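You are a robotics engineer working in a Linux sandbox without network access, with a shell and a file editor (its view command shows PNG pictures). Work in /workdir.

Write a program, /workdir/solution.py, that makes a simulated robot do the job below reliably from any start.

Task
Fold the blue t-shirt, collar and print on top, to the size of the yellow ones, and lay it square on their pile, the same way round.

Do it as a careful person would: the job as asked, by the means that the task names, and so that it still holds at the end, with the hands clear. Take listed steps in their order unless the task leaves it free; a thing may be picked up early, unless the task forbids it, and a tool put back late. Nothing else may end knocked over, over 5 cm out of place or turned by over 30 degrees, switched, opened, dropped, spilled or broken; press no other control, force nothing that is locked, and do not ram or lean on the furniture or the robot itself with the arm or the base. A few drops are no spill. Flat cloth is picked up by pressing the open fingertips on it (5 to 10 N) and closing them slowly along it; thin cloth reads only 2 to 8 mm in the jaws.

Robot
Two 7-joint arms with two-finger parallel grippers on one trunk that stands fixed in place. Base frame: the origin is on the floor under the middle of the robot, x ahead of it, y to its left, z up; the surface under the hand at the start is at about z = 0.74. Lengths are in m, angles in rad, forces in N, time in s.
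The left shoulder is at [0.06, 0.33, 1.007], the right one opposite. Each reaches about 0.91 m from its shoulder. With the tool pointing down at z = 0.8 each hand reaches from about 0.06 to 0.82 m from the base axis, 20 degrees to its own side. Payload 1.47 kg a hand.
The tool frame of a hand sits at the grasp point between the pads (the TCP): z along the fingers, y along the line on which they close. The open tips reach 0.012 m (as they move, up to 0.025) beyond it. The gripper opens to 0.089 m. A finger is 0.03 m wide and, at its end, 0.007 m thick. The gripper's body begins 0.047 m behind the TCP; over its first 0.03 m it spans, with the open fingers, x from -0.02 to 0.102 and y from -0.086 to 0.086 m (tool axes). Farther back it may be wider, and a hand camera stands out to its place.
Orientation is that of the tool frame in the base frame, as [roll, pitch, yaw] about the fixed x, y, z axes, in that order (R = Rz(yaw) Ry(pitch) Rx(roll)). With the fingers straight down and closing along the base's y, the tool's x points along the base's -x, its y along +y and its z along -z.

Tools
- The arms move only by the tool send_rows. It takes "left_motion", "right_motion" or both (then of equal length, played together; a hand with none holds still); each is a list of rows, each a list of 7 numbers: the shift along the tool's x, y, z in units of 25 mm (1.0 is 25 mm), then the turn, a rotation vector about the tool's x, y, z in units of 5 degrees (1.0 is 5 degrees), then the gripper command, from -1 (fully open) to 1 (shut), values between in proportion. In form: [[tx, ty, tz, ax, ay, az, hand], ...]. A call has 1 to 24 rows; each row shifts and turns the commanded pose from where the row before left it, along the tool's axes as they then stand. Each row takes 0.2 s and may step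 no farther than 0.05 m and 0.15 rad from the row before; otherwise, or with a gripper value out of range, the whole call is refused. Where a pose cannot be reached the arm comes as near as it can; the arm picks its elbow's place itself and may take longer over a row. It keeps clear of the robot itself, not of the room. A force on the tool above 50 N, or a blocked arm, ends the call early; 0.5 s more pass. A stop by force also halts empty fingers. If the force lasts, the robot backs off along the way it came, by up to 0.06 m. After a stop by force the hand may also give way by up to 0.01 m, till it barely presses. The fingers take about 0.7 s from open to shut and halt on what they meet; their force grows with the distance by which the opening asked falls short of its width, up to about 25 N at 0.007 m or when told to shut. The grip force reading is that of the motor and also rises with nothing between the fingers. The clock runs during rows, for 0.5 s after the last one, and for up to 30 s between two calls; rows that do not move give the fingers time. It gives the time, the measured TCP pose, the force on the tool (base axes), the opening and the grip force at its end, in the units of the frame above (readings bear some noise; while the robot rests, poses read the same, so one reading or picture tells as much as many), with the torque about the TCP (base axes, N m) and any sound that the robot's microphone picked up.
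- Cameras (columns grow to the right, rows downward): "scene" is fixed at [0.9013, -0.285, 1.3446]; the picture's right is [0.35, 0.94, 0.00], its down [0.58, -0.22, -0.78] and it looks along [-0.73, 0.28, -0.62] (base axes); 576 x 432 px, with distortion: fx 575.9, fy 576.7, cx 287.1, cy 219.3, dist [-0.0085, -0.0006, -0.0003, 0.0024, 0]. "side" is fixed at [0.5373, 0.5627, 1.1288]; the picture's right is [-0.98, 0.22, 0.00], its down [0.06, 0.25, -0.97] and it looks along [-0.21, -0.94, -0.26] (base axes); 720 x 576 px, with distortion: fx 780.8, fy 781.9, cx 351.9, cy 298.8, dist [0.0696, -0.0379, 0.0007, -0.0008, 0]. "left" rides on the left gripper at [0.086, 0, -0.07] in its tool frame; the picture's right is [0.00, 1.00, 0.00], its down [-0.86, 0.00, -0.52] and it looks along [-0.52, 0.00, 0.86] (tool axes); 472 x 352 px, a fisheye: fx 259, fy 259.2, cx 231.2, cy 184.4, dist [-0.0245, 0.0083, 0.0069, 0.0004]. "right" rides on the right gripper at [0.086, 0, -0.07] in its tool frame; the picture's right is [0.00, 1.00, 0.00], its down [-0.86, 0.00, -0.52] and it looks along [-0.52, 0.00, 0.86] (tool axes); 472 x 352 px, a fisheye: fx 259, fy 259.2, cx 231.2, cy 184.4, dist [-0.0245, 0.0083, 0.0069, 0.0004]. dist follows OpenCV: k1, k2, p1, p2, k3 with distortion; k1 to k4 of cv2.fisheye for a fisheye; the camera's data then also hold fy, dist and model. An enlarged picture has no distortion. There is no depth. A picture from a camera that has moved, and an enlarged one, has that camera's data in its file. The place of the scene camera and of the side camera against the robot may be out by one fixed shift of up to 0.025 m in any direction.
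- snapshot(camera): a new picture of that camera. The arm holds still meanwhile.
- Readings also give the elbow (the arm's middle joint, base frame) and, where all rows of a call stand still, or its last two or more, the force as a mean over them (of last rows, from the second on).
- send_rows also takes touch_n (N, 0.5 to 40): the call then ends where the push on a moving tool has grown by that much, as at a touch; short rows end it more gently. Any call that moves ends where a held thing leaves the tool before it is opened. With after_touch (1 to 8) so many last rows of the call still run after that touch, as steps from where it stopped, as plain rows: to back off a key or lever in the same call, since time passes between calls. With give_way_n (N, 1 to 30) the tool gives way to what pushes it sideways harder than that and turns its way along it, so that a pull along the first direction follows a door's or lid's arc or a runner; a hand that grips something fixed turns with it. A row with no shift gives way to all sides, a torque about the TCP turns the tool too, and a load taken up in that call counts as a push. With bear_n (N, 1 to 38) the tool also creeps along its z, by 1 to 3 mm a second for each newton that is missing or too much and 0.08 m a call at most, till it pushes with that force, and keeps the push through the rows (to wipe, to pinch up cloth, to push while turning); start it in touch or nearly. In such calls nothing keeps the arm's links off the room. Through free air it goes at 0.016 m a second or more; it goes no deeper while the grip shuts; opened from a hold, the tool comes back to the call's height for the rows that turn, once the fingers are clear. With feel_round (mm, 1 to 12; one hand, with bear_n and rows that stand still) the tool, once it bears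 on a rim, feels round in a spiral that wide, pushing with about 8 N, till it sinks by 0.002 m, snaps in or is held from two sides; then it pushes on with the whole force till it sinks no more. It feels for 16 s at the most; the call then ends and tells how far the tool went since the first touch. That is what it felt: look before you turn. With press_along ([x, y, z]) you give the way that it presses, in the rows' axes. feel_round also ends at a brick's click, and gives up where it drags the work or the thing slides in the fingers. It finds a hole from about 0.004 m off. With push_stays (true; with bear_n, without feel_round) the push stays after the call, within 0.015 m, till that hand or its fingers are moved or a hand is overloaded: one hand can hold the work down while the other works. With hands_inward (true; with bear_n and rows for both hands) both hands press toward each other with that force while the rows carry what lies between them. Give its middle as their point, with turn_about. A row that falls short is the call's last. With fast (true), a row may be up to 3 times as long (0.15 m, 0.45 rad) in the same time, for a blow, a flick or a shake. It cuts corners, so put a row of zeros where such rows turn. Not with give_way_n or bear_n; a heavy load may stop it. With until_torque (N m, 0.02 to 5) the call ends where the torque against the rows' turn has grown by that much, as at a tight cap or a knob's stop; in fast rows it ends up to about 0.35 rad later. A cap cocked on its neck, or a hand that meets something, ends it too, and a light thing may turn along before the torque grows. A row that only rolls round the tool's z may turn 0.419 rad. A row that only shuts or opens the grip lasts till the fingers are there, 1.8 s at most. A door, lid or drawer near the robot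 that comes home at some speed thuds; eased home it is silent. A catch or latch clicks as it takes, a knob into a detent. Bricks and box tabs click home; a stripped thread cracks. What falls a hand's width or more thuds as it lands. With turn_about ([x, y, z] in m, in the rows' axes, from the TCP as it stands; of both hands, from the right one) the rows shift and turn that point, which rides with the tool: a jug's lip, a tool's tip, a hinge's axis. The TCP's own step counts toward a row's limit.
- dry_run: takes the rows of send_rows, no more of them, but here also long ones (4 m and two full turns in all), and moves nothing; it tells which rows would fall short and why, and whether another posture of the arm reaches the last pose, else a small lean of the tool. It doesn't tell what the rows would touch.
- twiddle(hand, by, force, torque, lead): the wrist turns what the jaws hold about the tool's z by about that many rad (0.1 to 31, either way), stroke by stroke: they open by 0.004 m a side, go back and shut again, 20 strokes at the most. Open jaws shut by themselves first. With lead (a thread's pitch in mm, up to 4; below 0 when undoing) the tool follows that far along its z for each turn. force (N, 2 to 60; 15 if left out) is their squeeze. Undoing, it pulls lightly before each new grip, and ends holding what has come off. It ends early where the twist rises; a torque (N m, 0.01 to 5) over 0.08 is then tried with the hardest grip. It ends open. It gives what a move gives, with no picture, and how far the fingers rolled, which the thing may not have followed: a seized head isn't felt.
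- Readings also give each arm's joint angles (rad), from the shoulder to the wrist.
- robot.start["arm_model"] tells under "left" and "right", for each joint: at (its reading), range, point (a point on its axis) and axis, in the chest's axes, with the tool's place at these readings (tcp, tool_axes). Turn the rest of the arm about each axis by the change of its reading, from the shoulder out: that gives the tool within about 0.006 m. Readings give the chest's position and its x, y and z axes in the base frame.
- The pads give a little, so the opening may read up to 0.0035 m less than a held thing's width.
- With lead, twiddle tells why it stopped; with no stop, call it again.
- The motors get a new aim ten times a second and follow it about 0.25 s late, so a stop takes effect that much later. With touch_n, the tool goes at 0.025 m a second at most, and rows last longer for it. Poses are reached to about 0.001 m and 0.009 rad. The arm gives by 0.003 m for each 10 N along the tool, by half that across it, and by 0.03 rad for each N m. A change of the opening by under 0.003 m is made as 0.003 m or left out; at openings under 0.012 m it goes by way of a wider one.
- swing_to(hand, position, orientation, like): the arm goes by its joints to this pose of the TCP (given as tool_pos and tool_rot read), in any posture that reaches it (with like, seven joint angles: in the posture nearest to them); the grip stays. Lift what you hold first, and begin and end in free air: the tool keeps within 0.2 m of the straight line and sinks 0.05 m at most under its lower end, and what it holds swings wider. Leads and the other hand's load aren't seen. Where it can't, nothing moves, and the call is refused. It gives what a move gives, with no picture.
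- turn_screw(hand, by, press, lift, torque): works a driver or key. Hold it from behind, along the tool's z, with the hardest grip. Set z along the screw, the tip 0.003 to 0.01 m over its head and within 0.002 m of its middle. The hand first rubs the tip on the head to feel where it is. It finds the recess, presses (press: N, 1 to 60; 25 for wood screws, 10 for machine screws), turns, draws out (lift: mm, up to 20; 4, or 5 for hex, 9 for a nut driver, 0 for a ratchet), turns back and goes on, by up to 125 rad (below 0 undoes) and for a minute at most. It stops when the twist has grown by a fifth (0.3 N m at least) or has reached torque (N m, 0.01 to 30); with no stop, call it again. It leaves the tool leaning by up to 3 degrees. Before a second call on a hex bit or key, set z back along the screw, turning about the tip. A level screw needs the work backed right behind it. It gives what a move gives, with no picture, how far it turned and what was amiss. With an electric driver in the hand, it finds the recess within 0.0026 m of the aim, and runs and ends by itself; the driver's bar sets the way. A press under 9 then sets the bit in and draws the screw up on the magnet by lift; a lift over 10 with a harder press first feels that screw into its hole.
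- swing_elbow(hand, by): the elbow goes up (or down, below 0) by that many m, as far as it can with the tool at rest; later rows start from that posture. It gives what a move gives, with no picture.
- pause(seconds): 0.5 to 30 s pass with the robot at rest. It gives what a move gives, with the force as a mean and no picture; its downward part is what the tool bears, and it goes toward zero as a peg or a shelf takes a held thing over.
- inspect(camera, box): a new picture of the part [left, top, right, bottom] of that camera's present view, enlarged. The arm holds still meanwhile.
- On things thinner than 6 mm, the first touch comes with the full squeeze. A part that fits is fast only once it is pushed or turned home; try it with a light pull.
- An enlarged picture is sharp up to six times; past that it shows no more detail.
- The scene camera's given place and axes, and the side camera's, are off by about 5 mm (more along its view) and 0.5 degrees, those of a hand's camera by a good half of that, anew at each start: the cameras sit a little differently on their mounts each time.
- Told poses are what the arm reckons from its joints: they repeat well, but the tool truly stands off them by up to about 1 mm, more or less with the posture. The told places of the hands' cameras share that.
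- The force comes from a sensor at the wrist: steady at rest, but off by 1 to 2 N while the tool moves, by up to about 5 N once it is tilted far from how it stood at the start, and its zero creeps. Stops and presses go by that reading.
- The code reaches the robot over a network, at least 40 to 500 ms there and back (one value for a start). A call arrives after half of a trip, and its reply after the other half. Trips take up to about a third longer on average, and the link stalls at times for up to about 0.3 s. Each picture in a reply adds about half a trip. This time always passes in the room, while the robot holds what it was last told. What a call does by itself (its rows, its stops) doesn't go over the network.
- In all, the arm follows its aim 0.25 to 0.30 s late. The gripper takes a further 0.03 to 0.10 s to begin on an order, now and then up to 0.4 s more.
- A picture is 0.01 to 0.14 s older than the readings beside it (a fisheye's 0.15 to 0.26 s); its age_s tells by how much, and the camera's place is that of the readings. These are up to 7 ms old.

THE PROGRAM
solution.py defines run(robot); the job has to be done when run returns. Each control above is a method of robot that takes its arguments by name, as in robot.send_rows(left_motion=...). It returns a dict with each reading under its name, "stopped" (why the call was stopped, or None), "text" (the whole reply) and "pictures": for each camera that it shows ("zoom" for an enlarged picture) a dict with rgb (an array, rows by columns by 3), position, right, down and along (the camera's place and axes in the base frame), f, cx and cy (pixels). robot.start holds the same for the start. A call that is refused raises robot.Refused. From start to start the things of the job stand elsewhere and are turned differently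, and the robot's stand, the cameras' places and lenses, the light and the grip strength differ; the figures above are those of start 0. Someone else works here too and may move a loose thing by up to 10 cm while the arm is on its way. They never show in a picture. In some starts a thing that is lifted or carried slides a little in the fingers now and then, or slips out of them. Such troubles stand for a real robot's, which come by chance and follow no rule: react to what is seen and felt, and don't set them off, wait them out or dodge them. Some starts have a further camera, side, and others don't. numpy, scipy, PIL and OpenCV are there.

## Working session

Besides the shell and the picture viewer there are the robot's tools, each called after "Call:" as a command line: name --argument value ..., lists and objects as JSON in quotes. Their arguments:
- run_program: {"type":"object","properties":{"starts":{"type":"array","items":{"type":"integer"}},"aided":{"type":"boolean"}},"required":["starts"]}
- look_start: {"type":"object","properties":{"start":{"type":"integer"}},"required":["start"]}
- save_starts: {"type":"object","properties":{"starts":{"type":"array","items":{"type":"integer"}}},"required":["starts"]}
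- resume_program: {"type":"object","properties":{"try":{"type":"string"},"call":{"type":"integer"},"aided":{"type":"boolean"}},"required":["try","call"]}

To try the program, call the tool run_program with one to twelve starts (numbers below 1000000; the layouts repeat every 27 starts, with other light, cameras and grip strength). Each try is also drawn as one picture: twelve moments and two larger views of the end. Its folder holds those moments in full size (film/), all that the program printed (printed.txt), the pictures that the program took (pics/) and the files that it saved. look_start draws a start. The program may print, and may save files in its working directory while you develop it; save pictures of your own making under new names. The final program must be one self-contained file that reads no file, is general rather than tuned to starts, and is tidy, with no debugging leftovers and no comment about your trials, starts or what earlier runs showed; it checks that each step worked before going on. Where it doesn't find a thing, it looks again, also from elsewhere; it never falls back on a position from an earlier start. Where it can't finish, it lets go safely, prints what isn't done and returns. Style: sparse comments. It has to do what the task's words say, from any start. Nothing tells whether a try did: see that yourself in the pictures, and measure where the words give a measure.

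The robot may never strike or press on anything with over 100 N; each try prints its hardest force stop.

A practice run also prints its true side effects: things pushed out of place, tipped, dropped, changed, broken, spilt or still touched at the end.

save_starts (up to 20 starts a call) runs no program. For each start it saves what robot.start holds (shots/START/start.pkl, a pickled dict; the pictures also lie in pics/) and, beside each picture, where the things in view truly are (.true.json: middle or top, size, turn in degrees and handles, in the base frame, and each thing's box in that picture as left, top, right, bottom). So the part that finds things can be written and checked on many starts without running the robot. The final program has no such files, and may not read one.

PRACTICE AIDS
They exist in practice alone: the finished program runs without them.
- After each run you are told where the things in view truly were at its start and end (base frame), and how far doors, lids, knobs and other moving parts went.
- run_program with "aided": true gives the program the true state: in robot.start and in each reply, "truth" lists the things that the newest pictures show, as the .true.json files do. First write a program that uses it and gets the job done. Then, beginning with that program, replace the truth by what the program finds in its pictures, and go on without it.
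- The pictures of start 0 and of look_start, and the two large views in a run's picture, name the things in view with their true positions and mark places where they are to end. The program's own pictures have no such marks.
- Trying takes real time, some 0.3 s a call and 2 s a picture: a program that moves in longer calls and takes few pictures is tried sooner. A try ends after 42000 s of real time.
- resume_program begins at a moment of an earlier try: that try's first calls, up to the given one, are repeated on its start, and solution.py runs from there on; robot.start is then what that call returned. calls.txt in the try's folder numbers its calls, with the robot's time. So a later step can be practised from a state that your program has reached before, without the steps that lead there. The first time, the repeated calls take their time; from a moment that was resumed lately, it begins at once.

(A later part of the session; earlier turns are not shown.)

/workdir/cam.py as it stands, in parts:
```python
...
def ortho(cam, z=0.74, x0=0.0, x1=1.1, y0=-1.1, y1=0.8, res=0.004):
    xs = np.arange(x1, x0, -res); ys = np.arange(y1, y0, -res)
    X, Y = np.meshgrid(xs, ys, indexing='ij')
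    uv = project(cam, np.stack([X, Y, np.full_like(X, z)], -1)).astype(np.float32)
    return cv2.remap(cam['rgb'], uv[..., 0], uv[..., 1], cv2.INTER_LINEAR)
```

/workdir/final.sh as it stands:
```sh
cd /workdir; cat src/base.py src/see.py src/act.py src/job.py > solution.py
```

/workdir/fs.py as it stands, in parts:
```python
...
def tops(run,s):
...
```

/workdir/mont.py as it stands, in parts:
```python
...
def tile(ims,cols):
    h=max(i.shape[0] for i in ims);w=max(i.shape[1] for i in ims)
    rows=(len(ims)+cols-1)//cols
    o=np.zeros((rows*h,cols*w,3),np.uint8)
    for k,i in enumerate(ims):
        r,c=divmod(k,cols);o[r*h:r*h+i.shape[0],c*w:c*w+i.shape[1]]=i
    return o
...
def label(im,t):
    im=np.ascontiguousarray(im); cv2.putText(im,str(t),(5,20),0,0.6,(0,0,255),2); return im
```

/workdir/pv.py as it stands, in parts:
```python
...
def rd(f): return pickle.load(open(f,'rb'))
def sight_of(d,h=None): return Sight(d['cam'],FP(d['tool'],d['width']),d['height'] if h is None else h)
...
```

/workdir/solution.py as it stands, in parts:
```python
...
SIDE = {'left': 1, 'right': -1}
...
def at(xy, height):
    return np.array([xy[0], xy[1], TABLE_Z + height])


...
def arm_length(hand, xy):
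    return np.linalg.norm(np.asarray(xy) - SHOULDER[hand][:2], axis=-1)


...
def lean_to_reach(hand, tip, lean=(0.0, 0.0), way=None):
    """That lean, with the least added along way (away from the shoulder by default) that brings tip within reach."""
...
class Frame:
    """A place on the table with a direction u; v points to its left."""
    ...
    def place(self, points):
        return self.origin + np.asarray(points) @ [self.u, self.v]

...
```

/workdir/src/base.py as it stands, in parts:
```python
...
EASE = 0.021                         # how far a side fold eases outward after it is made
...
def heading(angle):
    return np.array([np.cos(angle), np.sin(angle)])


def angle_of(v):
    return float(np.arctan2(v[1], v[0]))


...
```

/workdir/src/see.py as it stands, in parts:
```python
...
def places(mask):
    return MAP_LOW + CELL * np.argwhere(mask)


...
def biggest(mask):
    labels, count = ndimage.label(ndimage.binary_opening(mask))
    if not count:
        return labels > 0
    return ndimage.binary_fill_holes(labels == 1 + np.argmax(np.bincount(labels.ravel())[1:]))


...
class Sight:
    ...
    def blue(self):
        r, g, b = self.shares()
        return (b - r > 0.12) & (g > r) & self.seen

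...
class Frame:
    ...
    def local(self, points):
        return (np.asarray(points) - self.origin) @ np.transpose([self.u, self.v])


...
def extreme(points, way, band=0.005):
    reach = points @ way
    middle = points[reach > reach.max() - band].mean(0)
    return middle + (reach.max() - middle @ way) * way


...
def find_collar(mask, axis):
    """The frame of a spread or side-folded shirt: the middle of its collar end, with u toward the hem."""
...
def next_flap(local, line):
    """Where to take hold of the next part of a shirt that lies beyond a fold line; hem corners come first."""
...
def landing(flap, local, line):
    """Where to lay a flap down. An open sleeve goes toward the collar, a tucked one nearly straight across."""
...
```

```bash
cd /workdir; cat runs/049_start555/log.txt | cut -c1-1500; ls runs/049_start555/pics
```

```text
START clock: 111.9
left_tool_pos: [0.6694, -0.1372, 0.7781]
left_tool_rot: [3.091, -0.243, -0.431]
left_contact_force: [0.0, -0.1, -0.2]
left_ft_torque: [0.01, -0.01, 0.01]
left_width: 0.0029
left_grip_force: 10.2
left_joint angles: [-2.129, -1.379, 2.121, 0.766, 1.107, 1.112, -0.103]
left_elbow: [0.253, 0.1049, 1.0361]
right_tool_pos: [0.6393, -0.7914, 1.1136]
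right_tool_rot: [3.037, -0.441, -0.421]
right_contact_force: [0.3, 0.1, 0.0]
right_ft_torque: [-0.03, 0.04, -0.03]
right_width: 0.0348
right_grip_force: 0.1
right_joint angles: [-0.367, 0.792, -0.745, 0.761, 0.6, 1.276, -0.421]
right_elbow: [0.2668, -0.448, 1.1849]
right joints allow a turn about the tool's z of: [3.491, -2.793]
chest position: [0.0001, 0.0, 1.007]
chest axes: [[1.0, 0.0, 0.0], [0.0, 1.0, 0.0], [0.0, 0.0, 1.0]]
ROOM [ 0.73 -0.29] 20.0 -205.4659219637863 [ 0.64791943 -0.79811931  1.09111542]
POSE {'tip': array([ 0.67433009, -0.14085855,  0.75386554]), 'yaw': 2.7044139202717985, 'lean': array([ 0.19924148, -0.14785418]), 'width': 0.0}
turned True
ROWS {'left_motion': [[0.21, 0.14, -0.35, -0.07, 0.14, -1.51, 1.0], [0.19, 0.17, -0.35, -0.09, 0.13, -1.51, 1.0], [0.19, 0.29, -0.15, -0.21, 0.32, -1.0, 1.0], [0.16, 0.31, -0.14, -0.24, 0.3, -1.0, 1.0], [0.14, 0.32, -0.13, -0.26, 0.28, -1.0, 1.0], [0.1, 0.41, 0.05, -0.37, 0.3, -1.01, 1.0], [0.06, 0.41, 0.07, -0.4, 0.27, -1.01, 1.0], [0.02, 0.41, 0.08, -0.42, 0.23, -1.01, 1.0], [-0.06, 0.33, 0.24, -0.53, 0.22, -1.01, 1.0], [-0.09, 0.32, 0.26, -0.55, 0.18, -1.01, 1.0], [-0.12, 0.29, 0.27, -0.56, 0.13, -1.01, 1.0], [-0.14, 0.08, 0.34, -0.76, 0.11, -1.01, 1.0], [-0.15, 0.04, 0.34, -0.76, 0.05, -1.01, 1.0], [-0.15, 0.01, 0.35, -0.76, -0.02, -1.01, 1.0], [-0.05, -0.2, 0.27, -0.67, -0.07, -1.01, 1.0], [-0.03, -0.22, 0.26, -0.66, -0.12, -1.01, 1.0], [-0.01, -0.24, 0.25, -0.64, -0.18, -1.01, 1.0]]}
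DRY every row is in reach
REPLY send_rows clock: 116.1
left_tool_pos: [0.7054, -0.2528, 0.7722]
left_tool_rot: [2.133, 0.258, 0.995]
left_contact_force: [0.0, -0.3, 1.0]
left_ft_torque: [0.08, 0.07, 0.02]
left_width: 0.0029
left_grip_force: 10.7
left_joint angles: [-2.173, -1.702, 2.225, 0.433, 1.621, 0.201, 1.203]
left_elbow: [0.257, 0.1181, 0.937]
right_tool_pos: [0.6388, -0.7913, 1.1132]
right_tool_rot: [3.039, -0.44, -0.422]
right_contact_force: [0.2, 0.1, -0.2]
right_ft_torque: [-0.04, 0.03, -0.04]
right_width: 0.0348
right_grip_force: 0.2
right_joint angles: [-0.365, 0.791, -0.745, 0.766, 0.599, 1.274, -0.422]
right_elbow: [0.2668, -0.4469, 1.1859]
left joints allow a turn about the tool's z of: [4.189, -1.92]
the left forearm leant on something, up to 5 N
chest position: [0.0001, 0.0, 1.007]
chest axes: [[1.0, 0.0, 0.0], [0.0, 1.0, 0.0], [0.0, 0.0, 1.0]] 

POSE {'tip': array([ 0.72129008, -0.26716928,  0.75931477]), 'yaw': 4.27953260469374, 'lean': array([ 0.76344941, -0.69038161]), 'width': 0.0}
067_scene.json
067_scene.png
068_side.json
068_side.png
069_left.json
069_left.png
070_right.json
070_right.png
```

```bash
cd /workdir && sh final.sh
python3 - <<'EOF'
from PIL import Image
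ims=[Image.open(f'runs/049_start555/pics/{n}.png').convert('RGB') for n in ('067_scene','068_side','069_left')]
W=sum(i.width for i in ims); o=Image.new('RGB',(W,576)); x=0
for i in ims: o.paste(i,(x,0)); x+=i.width
o.save('v/a.png')
EOF
cat > t45.py <<'EOF'
import glob,re,numpy as np,importlib.util
sp=importlib.util.spec_from_file_location('s','old/final_048.py'); S=importlib.util.module_from_spec(sp); sp.loader.exec_module(S)
rooms={}
for f in sorted(glob.glob('runs/0[23]*/log.txt')):
    run,st=map(int,re.findall(r'runs/(\d+)_start(\d+)',f)[0])
    if run<23: continue
    L=[l for l in open(f) if l.startswith('ROOM')]
    if len(L)<2 or '[]' in L[1]: continue
    n=[float(x) for x in re.findall(r'-?\d+\.?\d*',L[1])]
    if len(n)==3: rooms.setdefault(st%27,set()).add(tuple(n))
for k in sorted(rooms):
    for x,y,a in sorted(rooms[k]):
        room=S.Frame((x,y),np.radians(a)); out=[]
        for h,v in (('right',0.0),('left',.025)):
            s=S.SIDE[h]
            p0=S.at(room.place([0,s*.158]),.015); p=S.at(room.place([0,v]),.018); p2=S.at(room.place([0.0085,v-s*.0085]),.026)
            out.append('%s %.2f %.2f %.2f (arm %.3f)'%(h[0],*(np.linalg.norm(S.lean_to_reach(h,q)) for q in (p0,p,p2)),S.arm_length(h,p[:2])))
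        print(k,(x,y,a),*out)
EOF
python3 t45.py; grep -l "leant on" runs/*/log.txt | wc -l; grep "leant on" runs/*/log.txt | cut -c1-330 | head -40
```

```text
0 (0.71, -0.16, 5.0) r 0.00 0.00 0.00 (arm 0.672) l 0.03 0.35 0.40 (arm 0.797)
0 (0.71, -0.13, 10.0) r 0.00 0.00 0.00 (arm 0.680) l 0.00 0.25 0.30 (arm 0.779)
1 (0.75, -0.05, 5.0) r 0.03 0.12 0.18 (arm 0.745) l 0.00 0.25 0.30 (arm 0.774)
1 (0.76, -0.06, 5.0) r 0.05 0.15 0.20 (arm 0.750) l 0.05 0.30 0.35 (arm 0.788)
2 (0.66, -0.02, 0.0) r 0.00 0.00 0.00 (arm 0.675) l 0.00 0.00 0.00 (arm 0.682)
2 (0.66, -0.01, 0.0) r 0.00 0.00 0.00 (arm 0.680) l 0.00 0.00 0.00 (arm 0.678)
3 (0.64, -0.26, 0.0) r 0.00 0.00 0.00 (arm 0.584) l 0.05 0.40 0.45 (arm 0.810)
3 (0.66, -0.19, 5.0) r 0.00 0.00 0.00 (arm 0.616) l 0.00 0.25 0.30 (arm 0.776)
4 (0.66, -0.15, 5.0) r 0.00 0.00 0.00 (arm 0.626) l 0.00 0.15 0.20 (arm 0.751)
5 (0.71, -0.06, 0.0) r 0.00 0.00 0.03 (arm 0.704) l 0.00 0.12 0.18 (arm 0.745)
5 (0.71, -0.05, 0.0) r 0.00 0.00 0.03 (arm 0.708) l 0.00 0.12 0.15 (arm 0.741)
6 (0.65, -0.12, 0.0) r 0.00 0.00 0.00 (arm 0.626) l 0.00 0.05 0.10 (arm 0.727)
6 (0.66, -0.13, 0.0) r 0.00 0.00 0.00 (arm 0.632) l 0.00 0.12 0.15 (arm 0.741)
7 (0.81, -0.2, 25.0) r 0.43 0.20 0.23 (arm 0.761) l 0.30 1.03 1.05 (arm 0.897)
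8 (0.65, -0.08, 0.0) r 0.00 0.00 0.00 (arm 0.641) l 0.00 0.00 0.03 (arm 0.705)
8 (0.66, -0.05, 5.0) r 0.00 0.00 0.00 (arm 0.662) l 0.00 0.00 0.00 (arm 0.695)
9 (0.75, -0.04, 0.0) r 0.00 0.15 0.18 (arm 0.748) l 0.05 0.23 0.28 (arm 0.771)
9 (0.76, -0.04, 0.0) r 0.00 0.18 0.23 (arm 0.758) l 0.08 0.28 0.33 (arm 0.780)
10 (0.7, -0.11, 5.0) r 0.00 0.00 0.00 (arm 0.677) l 0.00 0.20 0.25 (arm 0.761)
10 (0.71, -0.12, 5.0) r 0.00 0.00 0.00 (arm 0.683) l 0.00 0.25 0.30 (arm 0.775)
11 (0.66, -0.25, 15.0) r 0.00 0.00 0.00 (arm 0.605) l 0.00 0.40 0.48 (arm 0.813)
12 (0.68, -0.18, 0.0) r 0.00 0.00 0.00 (arm 0.638) l 0.00 0.30 0.35 (arm 0.787)
12 (0.71, -0.14, 5.0) r 0.00 0.00 0.00 (arm 0.677) l 0.00 0.30 0.35 (arm 0.786)
13 (0.71, -0.17, 5.0) r 0.00 0.00 0.00 (arm 0.669) l 0.05 0.38 0.42 (arm 0.803)
13 (0.71, -0.15, 10.0) r 0.00 0.00 0.00 (arm 0.674) l 0.00 0.30 0.35 (arm 0.790)
14 (0.73, -0.11, 0.0) r 0.00 0.00 0.03 (arm 0.705) l 0.05 0.30 0.35 (arm 0.788)
14 (0.75, -0.11, 5.0) r 0.00 0.05 0.10 (arm 0.724) l 0.08 0.38 0.43 (arm 0.803)
14 (0.75, -0.1, 5.0) r 0.00 0.08 0.10 (arm 0.727) l 0.08 0.35 0.40 (arm 0.798)
15 (0.73, -0.29, 20.0) r 0.08 0.00 0.00 (arm 0.671) l 0.25 1.03 1.03 (arm 0.891)
16 (0.71, -0.14, 5.0) r 0.00 0.00 0.00 (arm 0.677) l 0.00 0.30 0.35 (arm 0.786)
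17 (0.66, -0.16, 0.0) r 0.00 0.00 0.00 (arm 0.624) l 0.00 0.18 0.23 (arm 0.759)
17 (0.66, -0.15, 5.0) r 0.00 0.00 0.00 (arm 0.626) l 0.00 0.15 0.20 (arm 0.751)
18 (0.66, -0.13, 5.0) r 0.00 0.00 0.00 (arm 0.632) l 0.00 0.10 0.15 (arm 0.739)
18 (0.66, -0.12, 5.0) r 0.00 0.00 0.00 (arm 0.636) l 0.00 0.08 0.12 (arm 0.734)
19 (0.66, 0.0, 0.0) r 0.00 0.00 0.00 (arm 0.685) l 0.00 0.00 0.00 (arm 0.673)
20 (0.78, 0.0, 0.0) r 0.10 0.33 0.38 (arm 0.792) l 0.10 0.28 0.33 (arm 0.782)
20 (0.8, 0.0, 0.0) r 0.18 0.40 0.45 (arm 0.810) l 0.18 0.35 0.40 (arm 0.800)
21 (0.71, 0.0, 0.0) r 0.00 0.08 0.12 (arm 0.729) l 0.00 0.03 0.08 (arm 0.718)
22 (0.68, -0.03, 0.0) r 0.00 0.00 0.00 (arm 0.689) l 0.00 0.00 0.03 (arm 0.705)
22 (0.71, -0.04, 0.0) r 0.00 0.00 0.05 (arm 0.712) l 0.00 0.10 0.15 (arm 0.736)
23 (0.71, -0.11, 5.0) r 0.00 0.00 0.00 (arm 0.686) l 0.00 0.23 0.28 (arm 0.769)
24 (0.73, -0.12, 0.0) r 0.00 0.00 0.00 (arm 0.702) l 0.08 0.33 0.38 (arm 0.793)
25 (0.81, -0.16, 0.0) r 0.15 0.23 0.28 (arm 0.769) l 0.45 0.90 1.03 (arm 0.882)
25 (0.84, -0.07, 5.0) r 0.35 0.45 0.50 (arm 0.822) l 0.38 0.70 0.80 (arm 0.864)
26 (0.8, -0.12, 10.0) r 0.23 0.23 0.25 (arm 0.769) l 0.23 0.60 0.68 (arm 0.850)
4
runs/005_start14/log.txt: 22 send_[24] t=44.8 real=4 L 0.626 0.100 0.977 w0.0397 F[-1.3, 3.4, -1.9] | R 0.393 0.070 0.948 w0.0400 F[4.0, 3.6, 0.6] ['the left wrist leant on something, up to 291 N', 'hardest press of base, trunk or arm so far: 263 N', 'stops so far: 1, the hardest at 213 N', 'stopped in row 24 (right hand): the f
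runs/005_start14/log.txt: 23 send_[6] t=48.0 real=2 L 0.616 0.074 0.956 w0.0000 F[0.0, 0.3, 0.4] | R 0.403 0.055 0.942 w0.0000 F[0.1, 0.1, -0.2] ['the left wrist leant on something, up to 46 N', 'hardest press of base, trunk or arm so far: 263 N', 'stops so far: 1, the hardest at 213 N']
runs/005_start23/log.txt: 64 send_[15] t=127.7 real=2 L 0.691 -0.001 1.149 w0.0549 F[-126.1, -138.3, 43.8] | R 0.665 -0.103 1.100 w0.0508 F[105.9, 122.6, -52.4] ['the left wrist leant on something, up to 381 N', 'hardest press of base, trunk or arm so far: 371 N', 'stops so far: 5, the hardest at 269 N', 'stopped in row 6 (right
runs/005_start8/log.txt: 22 send_[24] t=49.4 real=4 L 0.604 0.134 1.004 w0.0420 F[-0.2, 1.8, 8.9] | R 0.366 0.089 0.982 w0.0420 F[6.0, 9.4, 2.6] ['the left wrist leant on something, up to 293 N', 'hardest press of base, trunk or arm so far: 283 N', 'stops so far: 1, the hardest at 172 N', 'stopped in row 24 (right hand): the for
runs/005_start8/log.txt: 23 send_[6] t=52.6 real=2 L 0.574 0.088 0.953 w0.0000 F[-0.1, -0.2, 0.0] | R 0.393 0.059 0.955 w0.0000 F[-0.2, 0.2, 0.2] ['the left wrist leant on something, up to 59 N', 'hardest press of base, trunk or arm so far: 283 N', 'stops so far: 1, the hardest at 172 N']
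runs/049_start555/log.txt:the left forearm leant on something, up to 5 N
```

View /workdir/v/a.png

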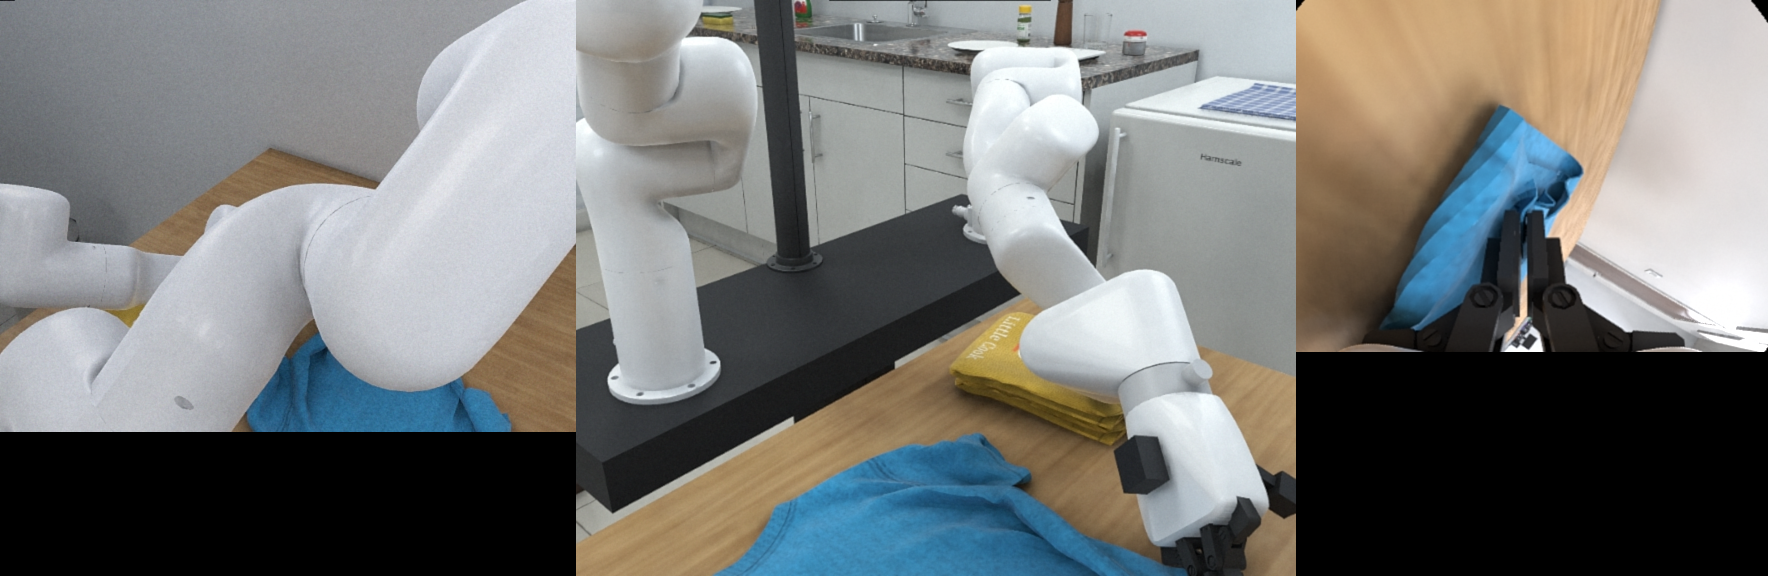

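```bash
cd /workdir && for f in runs/0[23]*/log.txt; do n=$(echo $f | sed 's/.*start\([0-9]*\).*/\1/'); r=$(echo $f | sed 's/runs.\([0-9]*\)_.*/\1/'); k=$((n%27)); if [ $((10#$r)) -ge 23 ] && { [ $k = 7 ] || [ $k = 25 ] || [ $k = 26 ]; }; then echo "== $f layout $k"; grep "ROOM" $f | sed -n 2p; grep "lay_by_hem send" $f | sed -n 9,14p | cut -c1-260; grep "PINCH fold_sides\|PINCH fold_in\|CHECK" $f | head -8 | cut -c1-200; fi; done
```

```text
== runs/023_start188/log.txt layout 26
ROOM [ 0.8  -0.12] 10
 46 lay_by_hem send_[16] t=94.9 real=127 L 0.550 0.000 1.261 w0.0019 F2 q0.5,0.4,-0.8 | R 0.606 -0.312 1.264 w0.0041 F1 q-0.1,0.3,-1.7 
 48 lay_by_hem send_[10] t=99.2 real=63 L 0.334 -0.044 1.225 w0.0019 F2 q0.7,0.1,-0.4 | R 0.389 -0.350 1.225 w0.0041 F1 q-0.3,-0.4,-1.9 
 49 lay_by_hem send_[18] t=103.5 real=112 L 0.766 0.036 0.779 w0.0019 F2 q0.4,1.2,-0.2 | R 0.822 -0.273 0.780 w0.0041 F2 q0.0,1.2,-0.8 
 50 lay_by_hem send_[12] t=106.5 real=44 L 0.766 0.036 0.777 w0.0019 F1 q0.4,1.2,-0.2 | R 0.799 -0.146 0.782 w0.0041 F0 q0.3,1.1,0.8 
 51 lay_by_hem send_[7] t=108.9 real=22 L 0.766 0.036 0.777 w0.0019 F0 q0.4,1.2,-0.2 | R 0.808 -0.132 0.901 w0.0348 F1 q0.3,1.0,0.8 
 52 lay_by_hem send_[12] t=112.0 real=27 L 0.765 0.036 0.777 w0.0019 F0 q0.4,1.2,-0.2 | R 0.629 -0.605 1.116 w0.0348 F0 q-0.3,0.6,0.1 
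PINCH fold_sides True {'r': ([0.599, -0.393], -164, [0.0, 0.0], 0.0024)} gap 0.470
PINCH fold_sides True {'r': ([0.492, 0.028], -163, [0.0, 0.0], 0.0024)} gap 0.311
PINCH fold_in_half True {'l': ([0.428, -0.154], 266, [0.07, -0.23], 0.006), 'r': ([0.447, -0.269], -234, [-0.07, 0.23], 0.0053)} gap 0.047
CHECK stack table [223. 187.] fill 0.90 up True pile [227. 188.] 
CHECK stack laid [221. 195.] fill 0.89 up True pile [227. 188.] ('edges', [[-8.0, 2.0], [-2.0, 9.0]], 'angle 2.8')
== runs/025_start196/log.txt layout 7
ROOM [ 0.81 -0.2 ] 25
 46 lay_by_hem send_[10] t=122.8 real=31 L 0.338 -0.240 1.224 w0.0024 F2 q0.8,0.5,0.1 | R 0.470 -0.528 1.225 w0.0027 F2 q-0.6,0.1,-2.5 
 47 lay_by_hem send_[18] t=127.4 real=52 L 0.738 -0.057 0.779 w0.0024 F2 q0.4,1.2,0.3 | R 0.862 -0.341 0.774 w0.0027 F2 q-0.1,1.2,-1.2 
 48 lay_by_hem send_[15] t=131.3 real=52 L 0.738 -0.057 0.779 w0.0024 F1 q0.4,1.2,0.3 | R 0.815 -0.225 0.782 w0.0027 F1 q0.2,1.2,0.4 
 49 lay_by_hem send_[7] t=133.8 real=29 L 0.738 -0.057 0.779 w0.0024 F1 q0.4,1.2,0.3 | R 0.820 -0.208 0.902 w0.0347 F1 q0.2,1.0,0.5 
 50 lay_by_hem send_[12] t=137.9 real=43 L 0.738 -0.056 0.779 w0.0024 F1 q0.4,1.2,0.3 | R 0.761 -0.706 1.109 w0.0347 F1 q-0.4,0.8,-0.2 
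 51 lay_by_hem send_[7] t=140.3 real=15 L 0.744 -0.040 0.900 w0.0354 F1 q0.4,1.0,0.2 | R 0.761 -0.706 1.109 w0.0347 F1 q-0.4,0.8,-0.2 
PINCH fold_sides True {'r': ([0.744, -0.054], -151, [0.09, 0.05], 0.0051)} gap 0.426
PINCH fold_sides True {'r': ([0.676, -0.516], -152, [0.0, 0.0], 0.0024)} gap 0.544
PINCH fold_sides True {'r': ([0.502, -0.128], -148, [0.0, 0.0], 0.0027)} gap 0.370
PINCH fold_in_half True {'l': ([0.46, -0.306], 281, [0.12, -0.21], 0.0044), 'r': ([0.499, -0.414], -219, [-0.12, 0.21], 0.0041)} gap 0.046
CHECK table [240. 155.] fill 0.91 up True pile [225. 187.] 
CHECK laid [238. 179.] fill 0.85 up True pile [225. 187.] ('edges', [[3.0, 1.0], [12.0, -9.0]], 'angle 2.6')
== runs/026_start214/log.txt layout 25
ROOM [ 0.84 -0.07] 5
 47 lay_by_hem send_[18] t=111.6 real=43 L 0.816 0.080 0.775 w0.0020 F1 q0.3,1.2,-0.3 | R 0.843 -0.220 0.777 w0.0029 F1 q0.2,1.2,-0.8 
 48 lay_by_hem send_[12] t=114.8 real=33 L 0.816 0.080 0.776 w0.0020 F1 q0.3,1.2,-0.3 | R 0.832 -0.098 0.781 w0.0029 F1 q0.5,1.3,0.8 
 49 lay_by_hem send_[7] t=117.8 real=31 L 0.816 0.080 0.776 w0.0020 F1 q0.3,1.2,-0.3 | R 0.841 -0.085 0.898 w0.0344 F1 q0.5,1.1,0.8 
 50 lay_by_hem send_[12] t=121.8 real=64 L 0.816 0.080 0.776 w0.0020 F1 q0.3,1.2,-0.3 | R 0.630 -0.540 1.115 w0.0344 F0 q-0.0,0.6,0.2 
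 51 lay_by_hem send_[17] t=126.2 real=82 L 0.823 -0.038 0.777 w0.0020 F1 q0.5,1.3,1.2 | R 0.630 -0.540 1.115 w0.0344 F0 q-0.0,0.6,0.2 
 52 lay_by_hem send_[7] t=128.5 real=36 L 0.837 -0.049 0.896 w0.0344 F1 q0.5,1.2,1.2 | R 0.630 -0.540 1.115 w0.0344 F1 q-0.0,0.6,0.2 
PINCH fold_sides True {'r': ([0.638, -0.297], -171, [0.0, 0.0], 0.0023)} gap 0.452
PINCH fold_sides True {'r': ([0.572, 0.104], -172, [0.0, 0.0], 0.0029)} gap 0.331
PINCH fold_in_half True {'l': ([0.477, -0.056], 258, [0.03, -0.24], 0.004), 'r': ([0.475, -0.173], -242, [-0.03, 0.24], 0.0032)} gap 0.047
CHECK table [237. 161.] fill 0.89 up True pile [229. 190.] 
CHECK laid [235. 191.] fill 0.85 up True pile [229. 190.] ('edges', [[2.0, -7.0], [4.0, 9.0]], 'angle 0.9')
== runs/026_start215/log.txt layout 26
ROOM [ 0.8  -0.12] 10
 47 lay_by_hem send_[18] t=111.4 real=50 L 0.765 0.042 0.778 w0.0019 F3 q0.4,1.2,-0.2 | R 0.822 -0.283 0.780 w0.0022 F2 q0.2,1.2,-1.1 
 48 lay_by_hem send_[12] t=115.4 real=39 L 0.765 0.043 0.778 w0.0019 F1 q0.4,1.2,-0.2 | R 0.799 -0.147 0.781 w0.0022 F0 q0.5,1.2,0.6 
 49 lay_by_hem send_[7] t=117.9 real=16 L 0.765 0.043 0.778 w0.0019 F1 q0.4,1.2,-0.2 | R 0.806 -0.132 0.901 w0.0348 F0 q0.5,1.1,0.7 
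 50 lay_by_hem send_[12] t=121.0 real=22 L 0.765 0.043 0.778 w0.0019 F1 q0.4,1.2,-0.2 | R 0.631 -0.604 1.115 w0.0348 F0 q-0.1,0.7,-0.0 
 51 lay_by_hem send_[17] t=126.0 real=60 L 0.783 -0.089 0.780 w0.0019 F1 q0.6,1.3,1.3 | R 0.631 -0.605 1.115 w0.0348 F0 q-0.1,0.7,-0.0 
 52 lay_by_hem send_[7] t=128.2 real=22 L 0.795 -0.097 0.895 w0.0348 F1 q0.6,1.1,1.3 | R 0.631 -0.605 1.115 w0.0348 F0 q-0.1,0.7,-0.0 
PINCH fold_sides True {'r': ([0.58, -0.396], -168, [0.0, 0.0], 0.0022)} gap 0.465
PINCH fold_sides True {'r': ([0.493, 0.036], -166, [0.0, 0.0], 0.0059)} gap 0.310
PINCH fold_in_half True {'l': ([0.416, -0.14], 263, [0.06, -0.23], 0.007), 'r': ([0.441, -0.253], -237, [-0.06, 0.23], 0.0063)} gap 0.047
CHECK table [231. 183.] fill 0.87 up True pile [227. 187.] 
CHECK laid [220. 215.] fill 0.85 up True pile [227. 187.] ('edges', [[-10.0, 10.0], [4.0, 17.0]], 'angle -2.2')
PINCH fold_sides True {'r': ([0.578, -0.372], -171, [0.0, 0.0], 0.0022)} gap 0.456
PINCH fold_sides True {'r': ([0.459, -0.003], -170, [0.0, 0.0], 0.0059)} gap 0.314
PINCH fold_in_half True {'l': ([0.411, -0.131], 259, [0.04, -0.24], 0.007), 'r': ([0.443, -0.24], -241, [-0.04, 0.24], 0.0067)} gap 0.045
== runs/027_start223/log.txt layout 7
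ROOM [ 0.81 -0.2 ] 25
 45 lay_by_hem send_[15] t=110.7 real=111 L 0.738 -0.050 0.780 w0.0021 F0 q0.4,1.2,0.3 | R 0.814 -0.224 0.783 w0.0023 F1 q0.2,1.2,0.4 
 46 lay_by_hem send_[7] t=113.7 real=47 L 0.738 -0.050 0.780 w0.0021 F0 q0.4,1.2,0.3 | R 0.818 -0.207 0.901 w0.0348 F0 q0.2,1.0,0.5 
 47 lay_by_hem send_[12] t=116.9 real=41 L 0.738 -0.050 0.780 w0.0021 F0 q0.4,1.2,0.2 | R 0.760 -0.706 1.109 w0.0348 F1 q-0.4,0.8,-0.2 
 48 lay_by_hem send_[7] t=119.9 real=14 L 0.743 -0.032 0.899 w0.0348 F1 q0.4,1.0,0.2 | R 0.760 -0.707 1.109 w0.0348 F0 q-0.4,0.8,-0.2 
PINCH fold_sides True {'r': ([0.745, -0.054], -151, [0.09, 0.05], 0.0057)} gap 0.424
PINCH fold_sides True {'r': ([0.667, -0.51], -153, [0.0, 0.0], 0.0023)} gap 0.538
PINCH fold_sides True {'r': ([0.504, -0.138], -152, [0.0, 0.0], 0.0023)} gap 0.371
PINCH fold_in_half True {'l': ([0.453, -0.306], 278, [0.11, -0.21], 0.0039), 'r': ([0.496, -0.42], -222, [-0.11, 0.21], 0.006)} gap 0.052
CHECK table [233. 176.] fill 0.87 up True pile [230. 190.] 
CHECK laid [220. 197.] fill 0.85 up True pile [230. 190.] ('edges', [[-7.0, 7.0], [-0.0, -3.0]], 'angle -2.5')
== runs/035_start241/log.txt layout 25
ROOM [ 0.81 -0.16] 0
116 lay_by_hem send_[18] t=296.7 real=78 L 0.816 0.080 0.776 w0.0023 F2 q0.3,1.2,-0.4 | R 0.843 -0.214 0.777 w0.0023 F2 q0.2,1.2,-0.8 
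117 lay_by_hem send_[12] t=300.0 real=67 L 0.816 0.082 0.776 w0.0023 F1 q0.3,1.2,-0.4 | R 0.833 -0.099 0.781 w0.0023 F1 q0.5,1.3,0.8 
118 lay_by_hem send_[7] t=303.0 real=56 L 0.816 0.082 0.776 w0.0023 F1 q0.3,1.2,-0.4 | R 0.842 -0.086 0.898 w0.0351 F1 q0.5,1.1,0.8 
119 lay_by_hem send_[12] t=307.0 real=69 L 0.817 0.082 0.776 w0.0023 F1 q0.3,1.2,-0.4 | R 0.631 -0.539 1.117 w0.0351 F1 q-0.1,0.6,0.2 
120 lay_by_hem send_[16] t=311.1 real=78 L 0.824 -0.039 0.778 w0.0023 F2 q0.6,1.3,1.1 | R 0.631 -0.539 1.117 w0.0351 F1 q-0.1,0.6,0.2 
121 lay_by_hem send_[7] t=313.6 real=45 L 0.836 -0.050 0.896 w0.0343 F1 q0.6,1.2,1.2 | R 0.631 -0.539 1.117 w0.0351 F1 q-0.1,0.6,0.2 
PINCH fold_sides True {'r': ([0.586, -0.301], -176, [0.0, 0.0], 0.0036)} gap 0.436
PINCH fold_sides False {'r': ([0.582, 0.125], -174, [0.0, 0.0], 0.032)} gap 0.325
PINCH fold_sides True {'r': ([0.583, 0.12], -174, [0.0, 0.0], 0.0023)} gap 0.342
PINCH fold_in_half True {'l': ([0.479, -0.03], 256, [0.02, -0.24], 0.0039), 'r': ([0.471, -0.143], -244, [-0.02, 0.24], 0.0044)} gap 0.043
CHECK table [228. 160.] fill 0.91 up True pile [227. 188.] 
CHECK laid [224. 179.] fill 0.88 up True pile [227. 188.] ('edges', [[-3.0, -2.0], [2.0, -5.0]], 'angle 3.1')
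== runs/035_start242/log.txt layout 26
ROOM [ 0.8  -0.12] 10
 88 lay_by_hem send_[24] t=214.1 real=6 L 0.465 0.144 0.994 w0.0345 F0 q-0.0,-0.1,-1.1 | R 0.549 -0.399 0.997 w0.0447 F0 q-0.0,0.1,-2.1 
 89 lay_by_hem send_[6] t=216.4 real=2 L 0.510 0.055 0.944 w0.0345 F1 q0.1,0.2,-1.6 | R 0.535 -0.448 0.946 w0.0328 F1 q-0.1,0.1,-2.7 
 90 lay_by_hem send_[4] t=218.1 real=2 L 0.511 -0.044 0.846 w0.0345 F1 q0.3,0.6,-1.4 | R 0.537 -0.348 0.845 w0.0328 F1 q0.0,0.2,-2.5 
 93 lay_by_hem send_[3] t=220.1 real=11 L 0.511 -0.044 0.772 w0.0345 F0 q0.3,0.7,-1.3 | R 0.538 -0.349 0.772 w0.0328 F1 q0.0,0.4,-2.5 
 94 lay_by_hem send_[6] t=223.2 real=58 L 0.513 -0.047 0.767 w0.0020 F7 q0.3,0.7,-1.3 | R 0.540 -0.347 0.767 w0.0027 F8 q0.0,0.4,-2.5 
 95 lay_by_hem send_[13] t=226.8 real=77 L 0.555 -0.019 1.238 w0.0015 F1 q0.4,0.4,-0.7 | R 0.604 -0.296 1.239 w0.0027 F1 q0.1,0.3,-1.7 
PINCH fold_sides True {'r': ([0.606, -0.384], -164, [0.0, 0.0], 0.004)} gap 0.469
PINCH fold_sides True {'r': ([0.481, 0.024], -163, [0.0, 0.0], 0.0025)} gap 0.310
PINCH fold_in_half True {'l': ([0.428, -0.159], 267, [0.07, -0.23], 0.0045), 'r': ([0.455, -0.271], -233, [-0.07, 0.23], 0.004)} gap 0.045
CHECK table [236. 174.] fill 0.91 up True pile [227. 187.] 
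CHECK laid [228. 199.] fill 0.87 up True pile [227. 187.] ('edges', [[2.0, 1.0], [2.0, 10.0]], 'angle 1.8')
== runs/035_start250/log.txt layout 7
ROOM [ 0.81 -0.2 ] 25
 44 lay_by_hem send_[15] t=100.8 real=85 L 0.738 -0.057 0.780 w0.0024 F0 q0.4,1.2,0.3 | R 0.815 -0.224 0.783 w0.0029 F1 q0.2,1.2,0.4 
 45 lay_by_hem send_[7] t=103.7 real=54 L 0.738 -0.057 0.780 w0.0024 F0 q0.4,1.2,0.3 | R 0.819 -0.208 0.902 w0.0348 F1 q0.2,1.0,0.5 
 46 lay_by_hem send_[12] t=106.9 real=64 L 0.738 -0.057 0.780 w0.0024 F0 q0.4,1.2,0.3 | R 0.759 -0.707 1.109 w0.0348 F1 q-0.4,0.8,-0.2 
 47 lay_by_hem send_[7] t=109.2 real=22 L 0.744 -0.038 0.899 w0.0348 F1 q0.4,1.0,0.3 | R 0.760 -0.707 1.108 w0.0348 F1 q-0.4,0.8,-0.2 
PINCH fold_sides True {'r': ([0.741, -0.058], -152, [0.07, 0.04], 0.0029)} gap 0.427
PINCH fold_sides True {'r': ([0.678, -0.51], -153, [0.0, 0.0], 0.0024)} gap 0.543
PINCH fold_sides True {'r': ([0.512, -0.132], -151, [0.0, 0.0], 0.0053)} gap 0.372
PINCH fold_in_half True {'l': ([0.459, -0.308], 279, [0.12, -0.21], 0.0048), 'r': ([0.499, -0.414], -221, [-0.12, 0.21], 0.0044)} gap 0.043
CHECK table [231. 178.] fill 0.87 up True pile [228. 189.] 
CHECK laid [222. 213.] fill 0.83 up True pile [228. 189.] ('edges', [[2.0, 12.0], [-7.0, 15.0]], 'angle 3.9')
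```

```bash
cd /workdir && python3 - <<'EOF'
import glob,re,numpy as np
# farthest low poses per step
res={}
for f in sorted(glob.glob('runs/0[234]*/log.txt')):
    run,st=map(int,re.findall(r'runs/(\d+)_start(\d+)',f)[0])
    if run<23 or run==49: continue
    for l in open(f):
        m=re.match(r'\s*\d+ (\w+) send_\[\d+\] t=\S+ real=\S+ L (\S+) (\S+) (\S+) w\S+ F\S+ q(\S+) \| R (\S+) (\S+) (\S+) w\S+ F\S+ q(\S+)',l)
        if not m: continue
        g=m.groups()
        for h,p,q,sy in (('L',g[1:4],g[4],.33),('R',g[5:8],g[8],-.33)):
            p=np.array(p,float); q=np.array(q.split(','),float)
            r=np.hypot(p[0]-.06,p[1]-sy)
            if p[2]<.86 and r>.80: res.setdefault(g[0],[]).append((round(r,3),round(p[2],3),h,run,st,st%27,q[0],q[1]))
for k,v in res.items():
    print(k,len(v))
    for x in sorted(v,reverse=True)[:14]: print('   ',*x)
EOF
```

```text
lay_by_hem 21
    0.877 0.778 L 25 204 15 0.7 1.7
    0.87 0.77 L 25 204 15 0.7 1.5
    0.848 0.778 L 35 241 25 0.6 1.3
    0.848 0.777 L 35 241 25 0.5 1.3
    0.847 0.777 L 26 214 25 0.5 1.3
    0.846 0.779 L 30 231 15 0.7 1.3
    0.836 0.78 L 26 215 26 0.6 1.3
    0.836 0.779 L 26 215 26 0.7 1.3
    0.835 0.779 L 35 242 26 0.6 1.3
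    0.835 0.779 L 23 188 26 0.6 1.3
    0.807 0.781 R 35 241 25 0.5 1.3
    0.806 0.781 R 26 214 25 0.5 1.3
    0.806 0.776 R 27 223 7 -0.1 1.2
    0.805 0.78 R 35 241 25 0.5 1.3
fold_in_half 16
    0.828 0.788 L 31 231 15 -2.2 -1.3
    0.828 0.783 L 25 196 7 -2.3 -1.4
    0.828 0.782 L 30 231 15 -2.1 -1.5
    0.827 0.783 L 39 420 15 -2.0 -1.6
    0.827 0.783 L 35 250 7 -2.2 -1.5
    0.825 0.782 L 27 223 7 -2.2 -1.4
    0.825 0.78 L 25 204 15 -2.0 -1.5
    0.824 0.783 L 26 215 26 -2.5 -1.4
    0.823 0.782 L 26 214 25 0.1 1.3
    0.822 0.782 L 35 241 25 0.1 1.3
    0.82 0.782 L 26 215 26 -2.4 -1.4
    0.817 0.782 L 35 242 26 -2.4 -1.4
    0.817 0.782 L 23 188 26 -2.4 -1.4
    0.809 0.78 L 40 419 14 -2.4 -1.4
carry_over 7
    0.815 0.815 R 44 451 19 1.3 1.2
    0.812 0.823 R 45 452 20 0.7 1.2
    0.812 0.814 R 45 452 20 0.8 1.3
    0.805 0.824 R 43 452 20 0.9 1.2
    0.805 0.775 L 25 204 15 0.7 1.3
    0.803 0.824 R 45 452 20 0.9 1.1
    0.801 0.774 L 30 231 15 0.7 1.3
lay_by_ends 1
    0.802 0.768 L 26 209 20 0.1 1.3
```

```bash
cd /workdir && cat fs4.py | head -30; cat runs/048_start552/printed.txt; python3 fs4.py 048 552 0 v/a.png; ls runs/048_start552/pics | grep png | tr '\n' ' '
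```

```text
# fs4.py RUN start from: all top views from that picture on, in one fixed frame
from fs import *
run,s,k0=sys.argv[1],int(sys.argv[2]),int(sys.argv[3]);ims=[];last=None
fn=f'/tmp/tops_{run}_{s}.pkl'
if not os.path.exists(fn): pickle.dump(tops(run,s),open(fn,'wb'))
for f,d,c in rd(fn):
    k=int(os.path.basename(f).split('_')[0]);m=biggest(sight_of(d).blue())
    if k<k0 or (last is not None and (m&last).sum()>0.92*(m|last).sum()): continue
    last=m;ims.append(label(ortho(d,Frame(c,0),0.29,0.3,res=0.0023),'%d %d%s'%(s,k,' hem' if find_hem(m) else '')))
cv2.imwrite(sys.argv[4],tile(ims,6))
Attempt 1 failed: the shirt is not folded square to the size of the others.
Attempt 2 failed: the shirt slipped out of the fingers.
Attempt 3 failed: the shirt does not lie flat on its face.
The blue t-shirt lies folded on the pile.
000_left.png 000_right.png 000_scene.png 000_side.png 006_right.png 013_left.png 016_left.png 020_left.png 027_right.png 031_left.png 032_right.png 045_right.png 050_left.png 051_right.png 074_right.png 078_right.png 086_right.png 090_right.png 093_right.png 102_right.png 105_left.png 106_right.png 117_right.png 121_right.png 127_right.png 131_right.png 143_right.png 146_right.png 149_right.png 162_right.png 165_right.png 169_left.png 170_right.png 183_right.png 186_left.png 187_right.png 200_right.png 203_left.png 204_right.png 221_right.png 226_right.png 230_right.png 241_right.png 244_left.png 245_right.png 258_right.png 263_left.png 264_right.png 280_right.png 283_right.png 292_right.png 295_right.png 302_right.png 305_left.png 306_right.png 315_right.png 319_right.png 323_left.png 324_right.png 328_left.png 333_right.png 
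```

View /workdir/v/a.png

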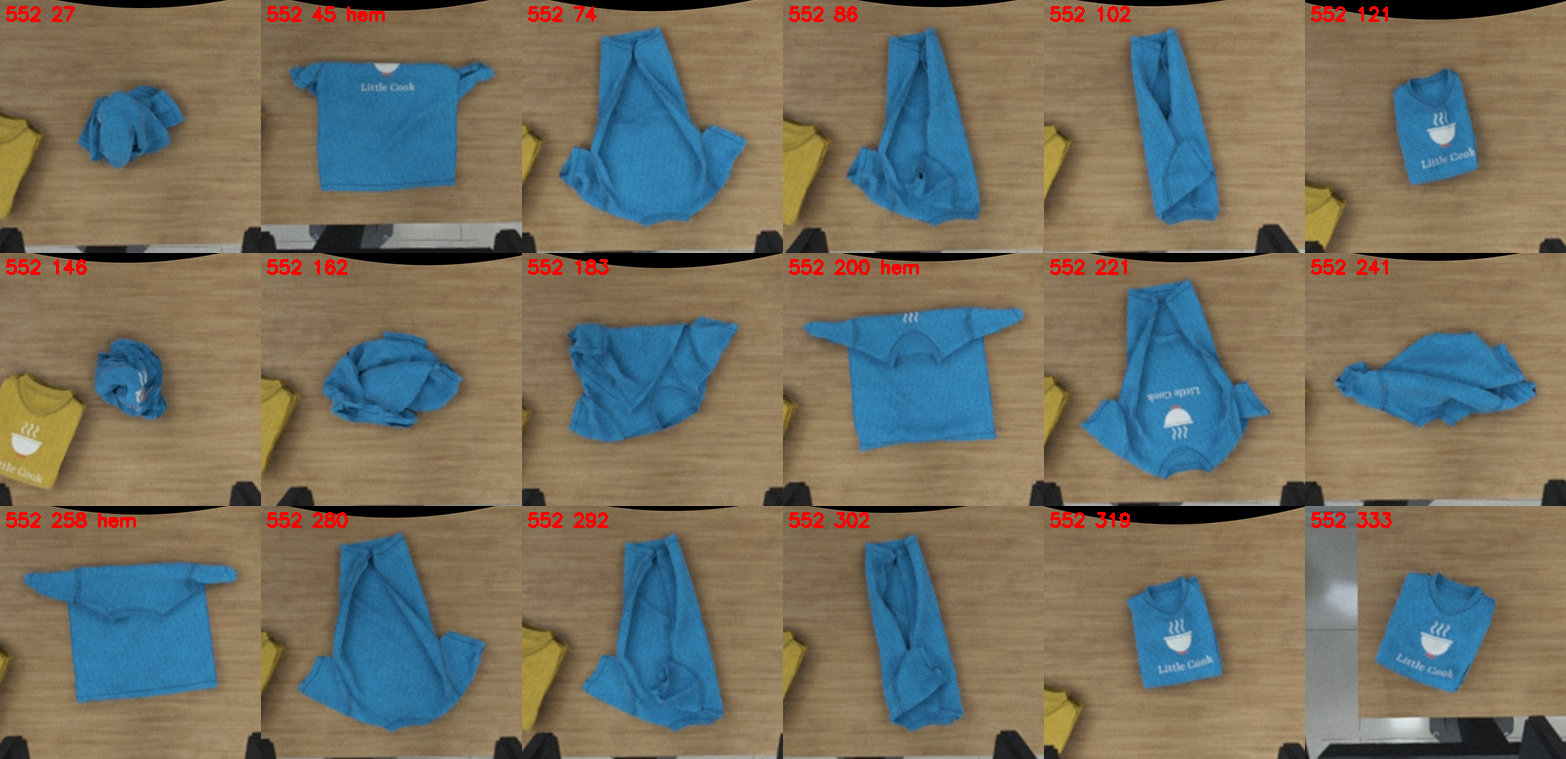

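```bash
cd /workdir && cat fs.py | head -50; cat > t46.py <<'EOF'
from fs import *
ims=[]
for run,s in [('048',k) for k in (544,546,547,549,552,554,558,559,560,561,563)]:
    fn=f'/tmp/tops_{run}_{s}.pkl'
    if not os.path.exists(fn): pickle.dump(tops(run,s),open(fn,'wb'))
    T=rd(fn); seen=0; last=None
    for f,d,c in T:
        sg=sight_of(d); m=biggest(sg.blue()); k=int(os.path.basename(f).split('_')[0])
        if k<60 or (last is not None and (m&last).sum()>0.92*(m|last).sum()): continue
        last=m
        p=places(m); ax=angle_of(extreme(p,heading(0.1),0.06)-p.mean(0))
        sh,miss=find_collar(m,ax); loc=sh.local(p); line=.187/2-EASE
        fl=next_flap(loc,line)
        im=ortho(d,Frame(sh.place([.2,0]),sh.angle),0.26,0.27,res=0.0021)
        H,W=im.shape[:2]; px=lambda u,v:(int(W/2-v/.0021),int(H/2-(u-.2)/.0021))
        for v in (-line,0,line): cv2.line(im,px(0,v),px(.44,v),(0,0,255),1)
        if fl is not None:
            cv2.circle(im,px(*fl),3,(0,255,0),-1); cv2.circle(im,px(*landing(fl,loc,line)),3,(0,255,255),-1)
            print(s,k,'miss %.4f'%miss,np.round(fl,3),np.round(landing(fl,loc,line),3),'origin',sh.origin.round(3),'%.1f'%np.degrees(sh.angle))
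        ims.append(label(im,'%d %d'%(s,k))); seen+=1
        if seen==2: break
cv2.imwrite('v/a.png',tile(ims,6))
EOF
python3 t46.py
```

```text
# fs.py RUN starts: the top views of the shirt in a final (non-dev) run, one row per start
from pv import *
def view_of(f,h=0.006):
    c=load(f);R=np.array([-0.857*c['down']-0.515*c['along'],c['right'],-0.515*c['down']+0.857*c['along']]).T
    return dict(cam=c,tool=(c['position']-R@[0.086,0,-0.07],R),width=FULL,height=h)
def tops(run,s):
    fs=sorted(glob.glob(f'runs/{run}_start{s}/pics/*_left.png')+glob.glob(f'runs/{run}_start{s}/pics/*_right.png'),key=lambda p:int(os.path.basename(p).split('_')[0]))
    out=[]
    for f in fs:
        d=view_of(f)
        if d['cam']['position'][2]<1.2 or int(os.path.basename(f).split('_')[0])==0: continue
        S=sight_of(d);m=biggest(S.blue())
        if area(m)>0.02 and S.shows_whole(m):
            p=places(m);c=(p.min(0)+p.max(0))/2
            if dist(c-[0.05,0],d['tool'][0][:2])<0.11: out.append((f,d,c))
    return out
if __name__=='__main__':
    run=sys.argv[1];ims=[];N=int(sys.argv[3]) if len(sys.argv)>3 else 6
    for s in map(int,sys.argv[2].split(',')):
        for f,d,c in tops(run,s)[-N:]:
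            ims.append(label(ortho(d,Frame(c,0),0.25,0.15 if N<6 else 0.16),'%d %s'%(s,os.path.basename(f)[:3])))
    cv2.imwrite('v/b.png',tile(ims,N))
544 69 miss 0.0013 [ 0.15  -0.211] [0.1   0.066] origin [ 0.273 -0.201] 7.6
544 81 miss 0.0018 [0.147 0.223] [ 0.112 -0.07 ] origin [ 0.274 -0.204] 9.4
546 76 miss 0.0013 [ 0.149 -0.212] [0.1   0.066] origin [ 0.246 -0.148] 8.2
546 88 miss 0.0017 [0.146 0.217] [ 0.112 -0.068] origin [ 0.248 -0.147] 9.9
547 68 miss 0.0013 [0.409 0.161] [ 0.409 -0.013] origin [ 0.465 -0.393] 30.0
547 81 miss 0.0012 [ 0.144 -0.216] [0.1   0.068] origin [ 0.471 -0.376] 28.6
549 68 miss 0.0012 [ 0.14  -0.219] [0.1   0.069] origin [ 0.375 -0.039] 0.7
549 81 miss 0.0016 [0.151 0.203] [ 0.112 -0.06 ] origin [ 0.376 -0.039] 2.4
552 74 miss 0.0011 [ 0.152 -0.215] [0.102 0.067] origin [ 0.319 -0.193] 10.6
552 86 miss 0.0016 [0.158 0.214] [ 0.112 -0.067] origin [ 0.321 -0.193] 13.0
554 69 miss 0.0014 [ 0.142 -0.207] [0.1   0.065] origin [ 0.371 -0.148] 7.9
554 81 miss 0.0019 [0.141 0.198] [ 0.131 -0.062] origin [ 0.374 -0.147] 9.5
558 69 miss 0.0014 [ 0.144 -0.215] [0.1   0.067] origin [ 0.28  -0.159] 5.9
558 81 miss 0.0017 [0.146 0.216] [ 0.112 -0.068] origin [ 0.28  -0.157] 6.4
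559 74 miss 0.0011 [ 0.155 -0.21 ] [0.105 0.066] origin [ 0.271 -0.039] 7.9
559 89 miss 0.0016 [0.137 0.211] [ 0.112 -0.066] origin [ 0.273 -0.043] 8.9
560 68 miss 0.0012 [ 0.154 -0.208] [0.104 0.065] origin [ 0.41  -0.023] 5.6
560 81 miss 0.0017 [0.149 0.22 ] [ 0.112 -0.069] origin [ 0.411 -0.021] 6.3
561 64 miss 0.0012 [ 0.15  -0.211] [0.1   0.066] origin [ 0.316 -0.005] 2.7
561 78 miss 0.0017 [0.15  0.215] [ 0.112 -0.067] origin [ 0.316 -0.005] 4.1
563 71 miss 0.0015 [ 0.157 -0.202] [0.107 0.059] origin [ 0.316 -0.159] 9.0
563 84 miss 0.0014 [0.135 0.217] [ 0.112 -0.068] origin [ 0.318 -0.162] 10.4
```

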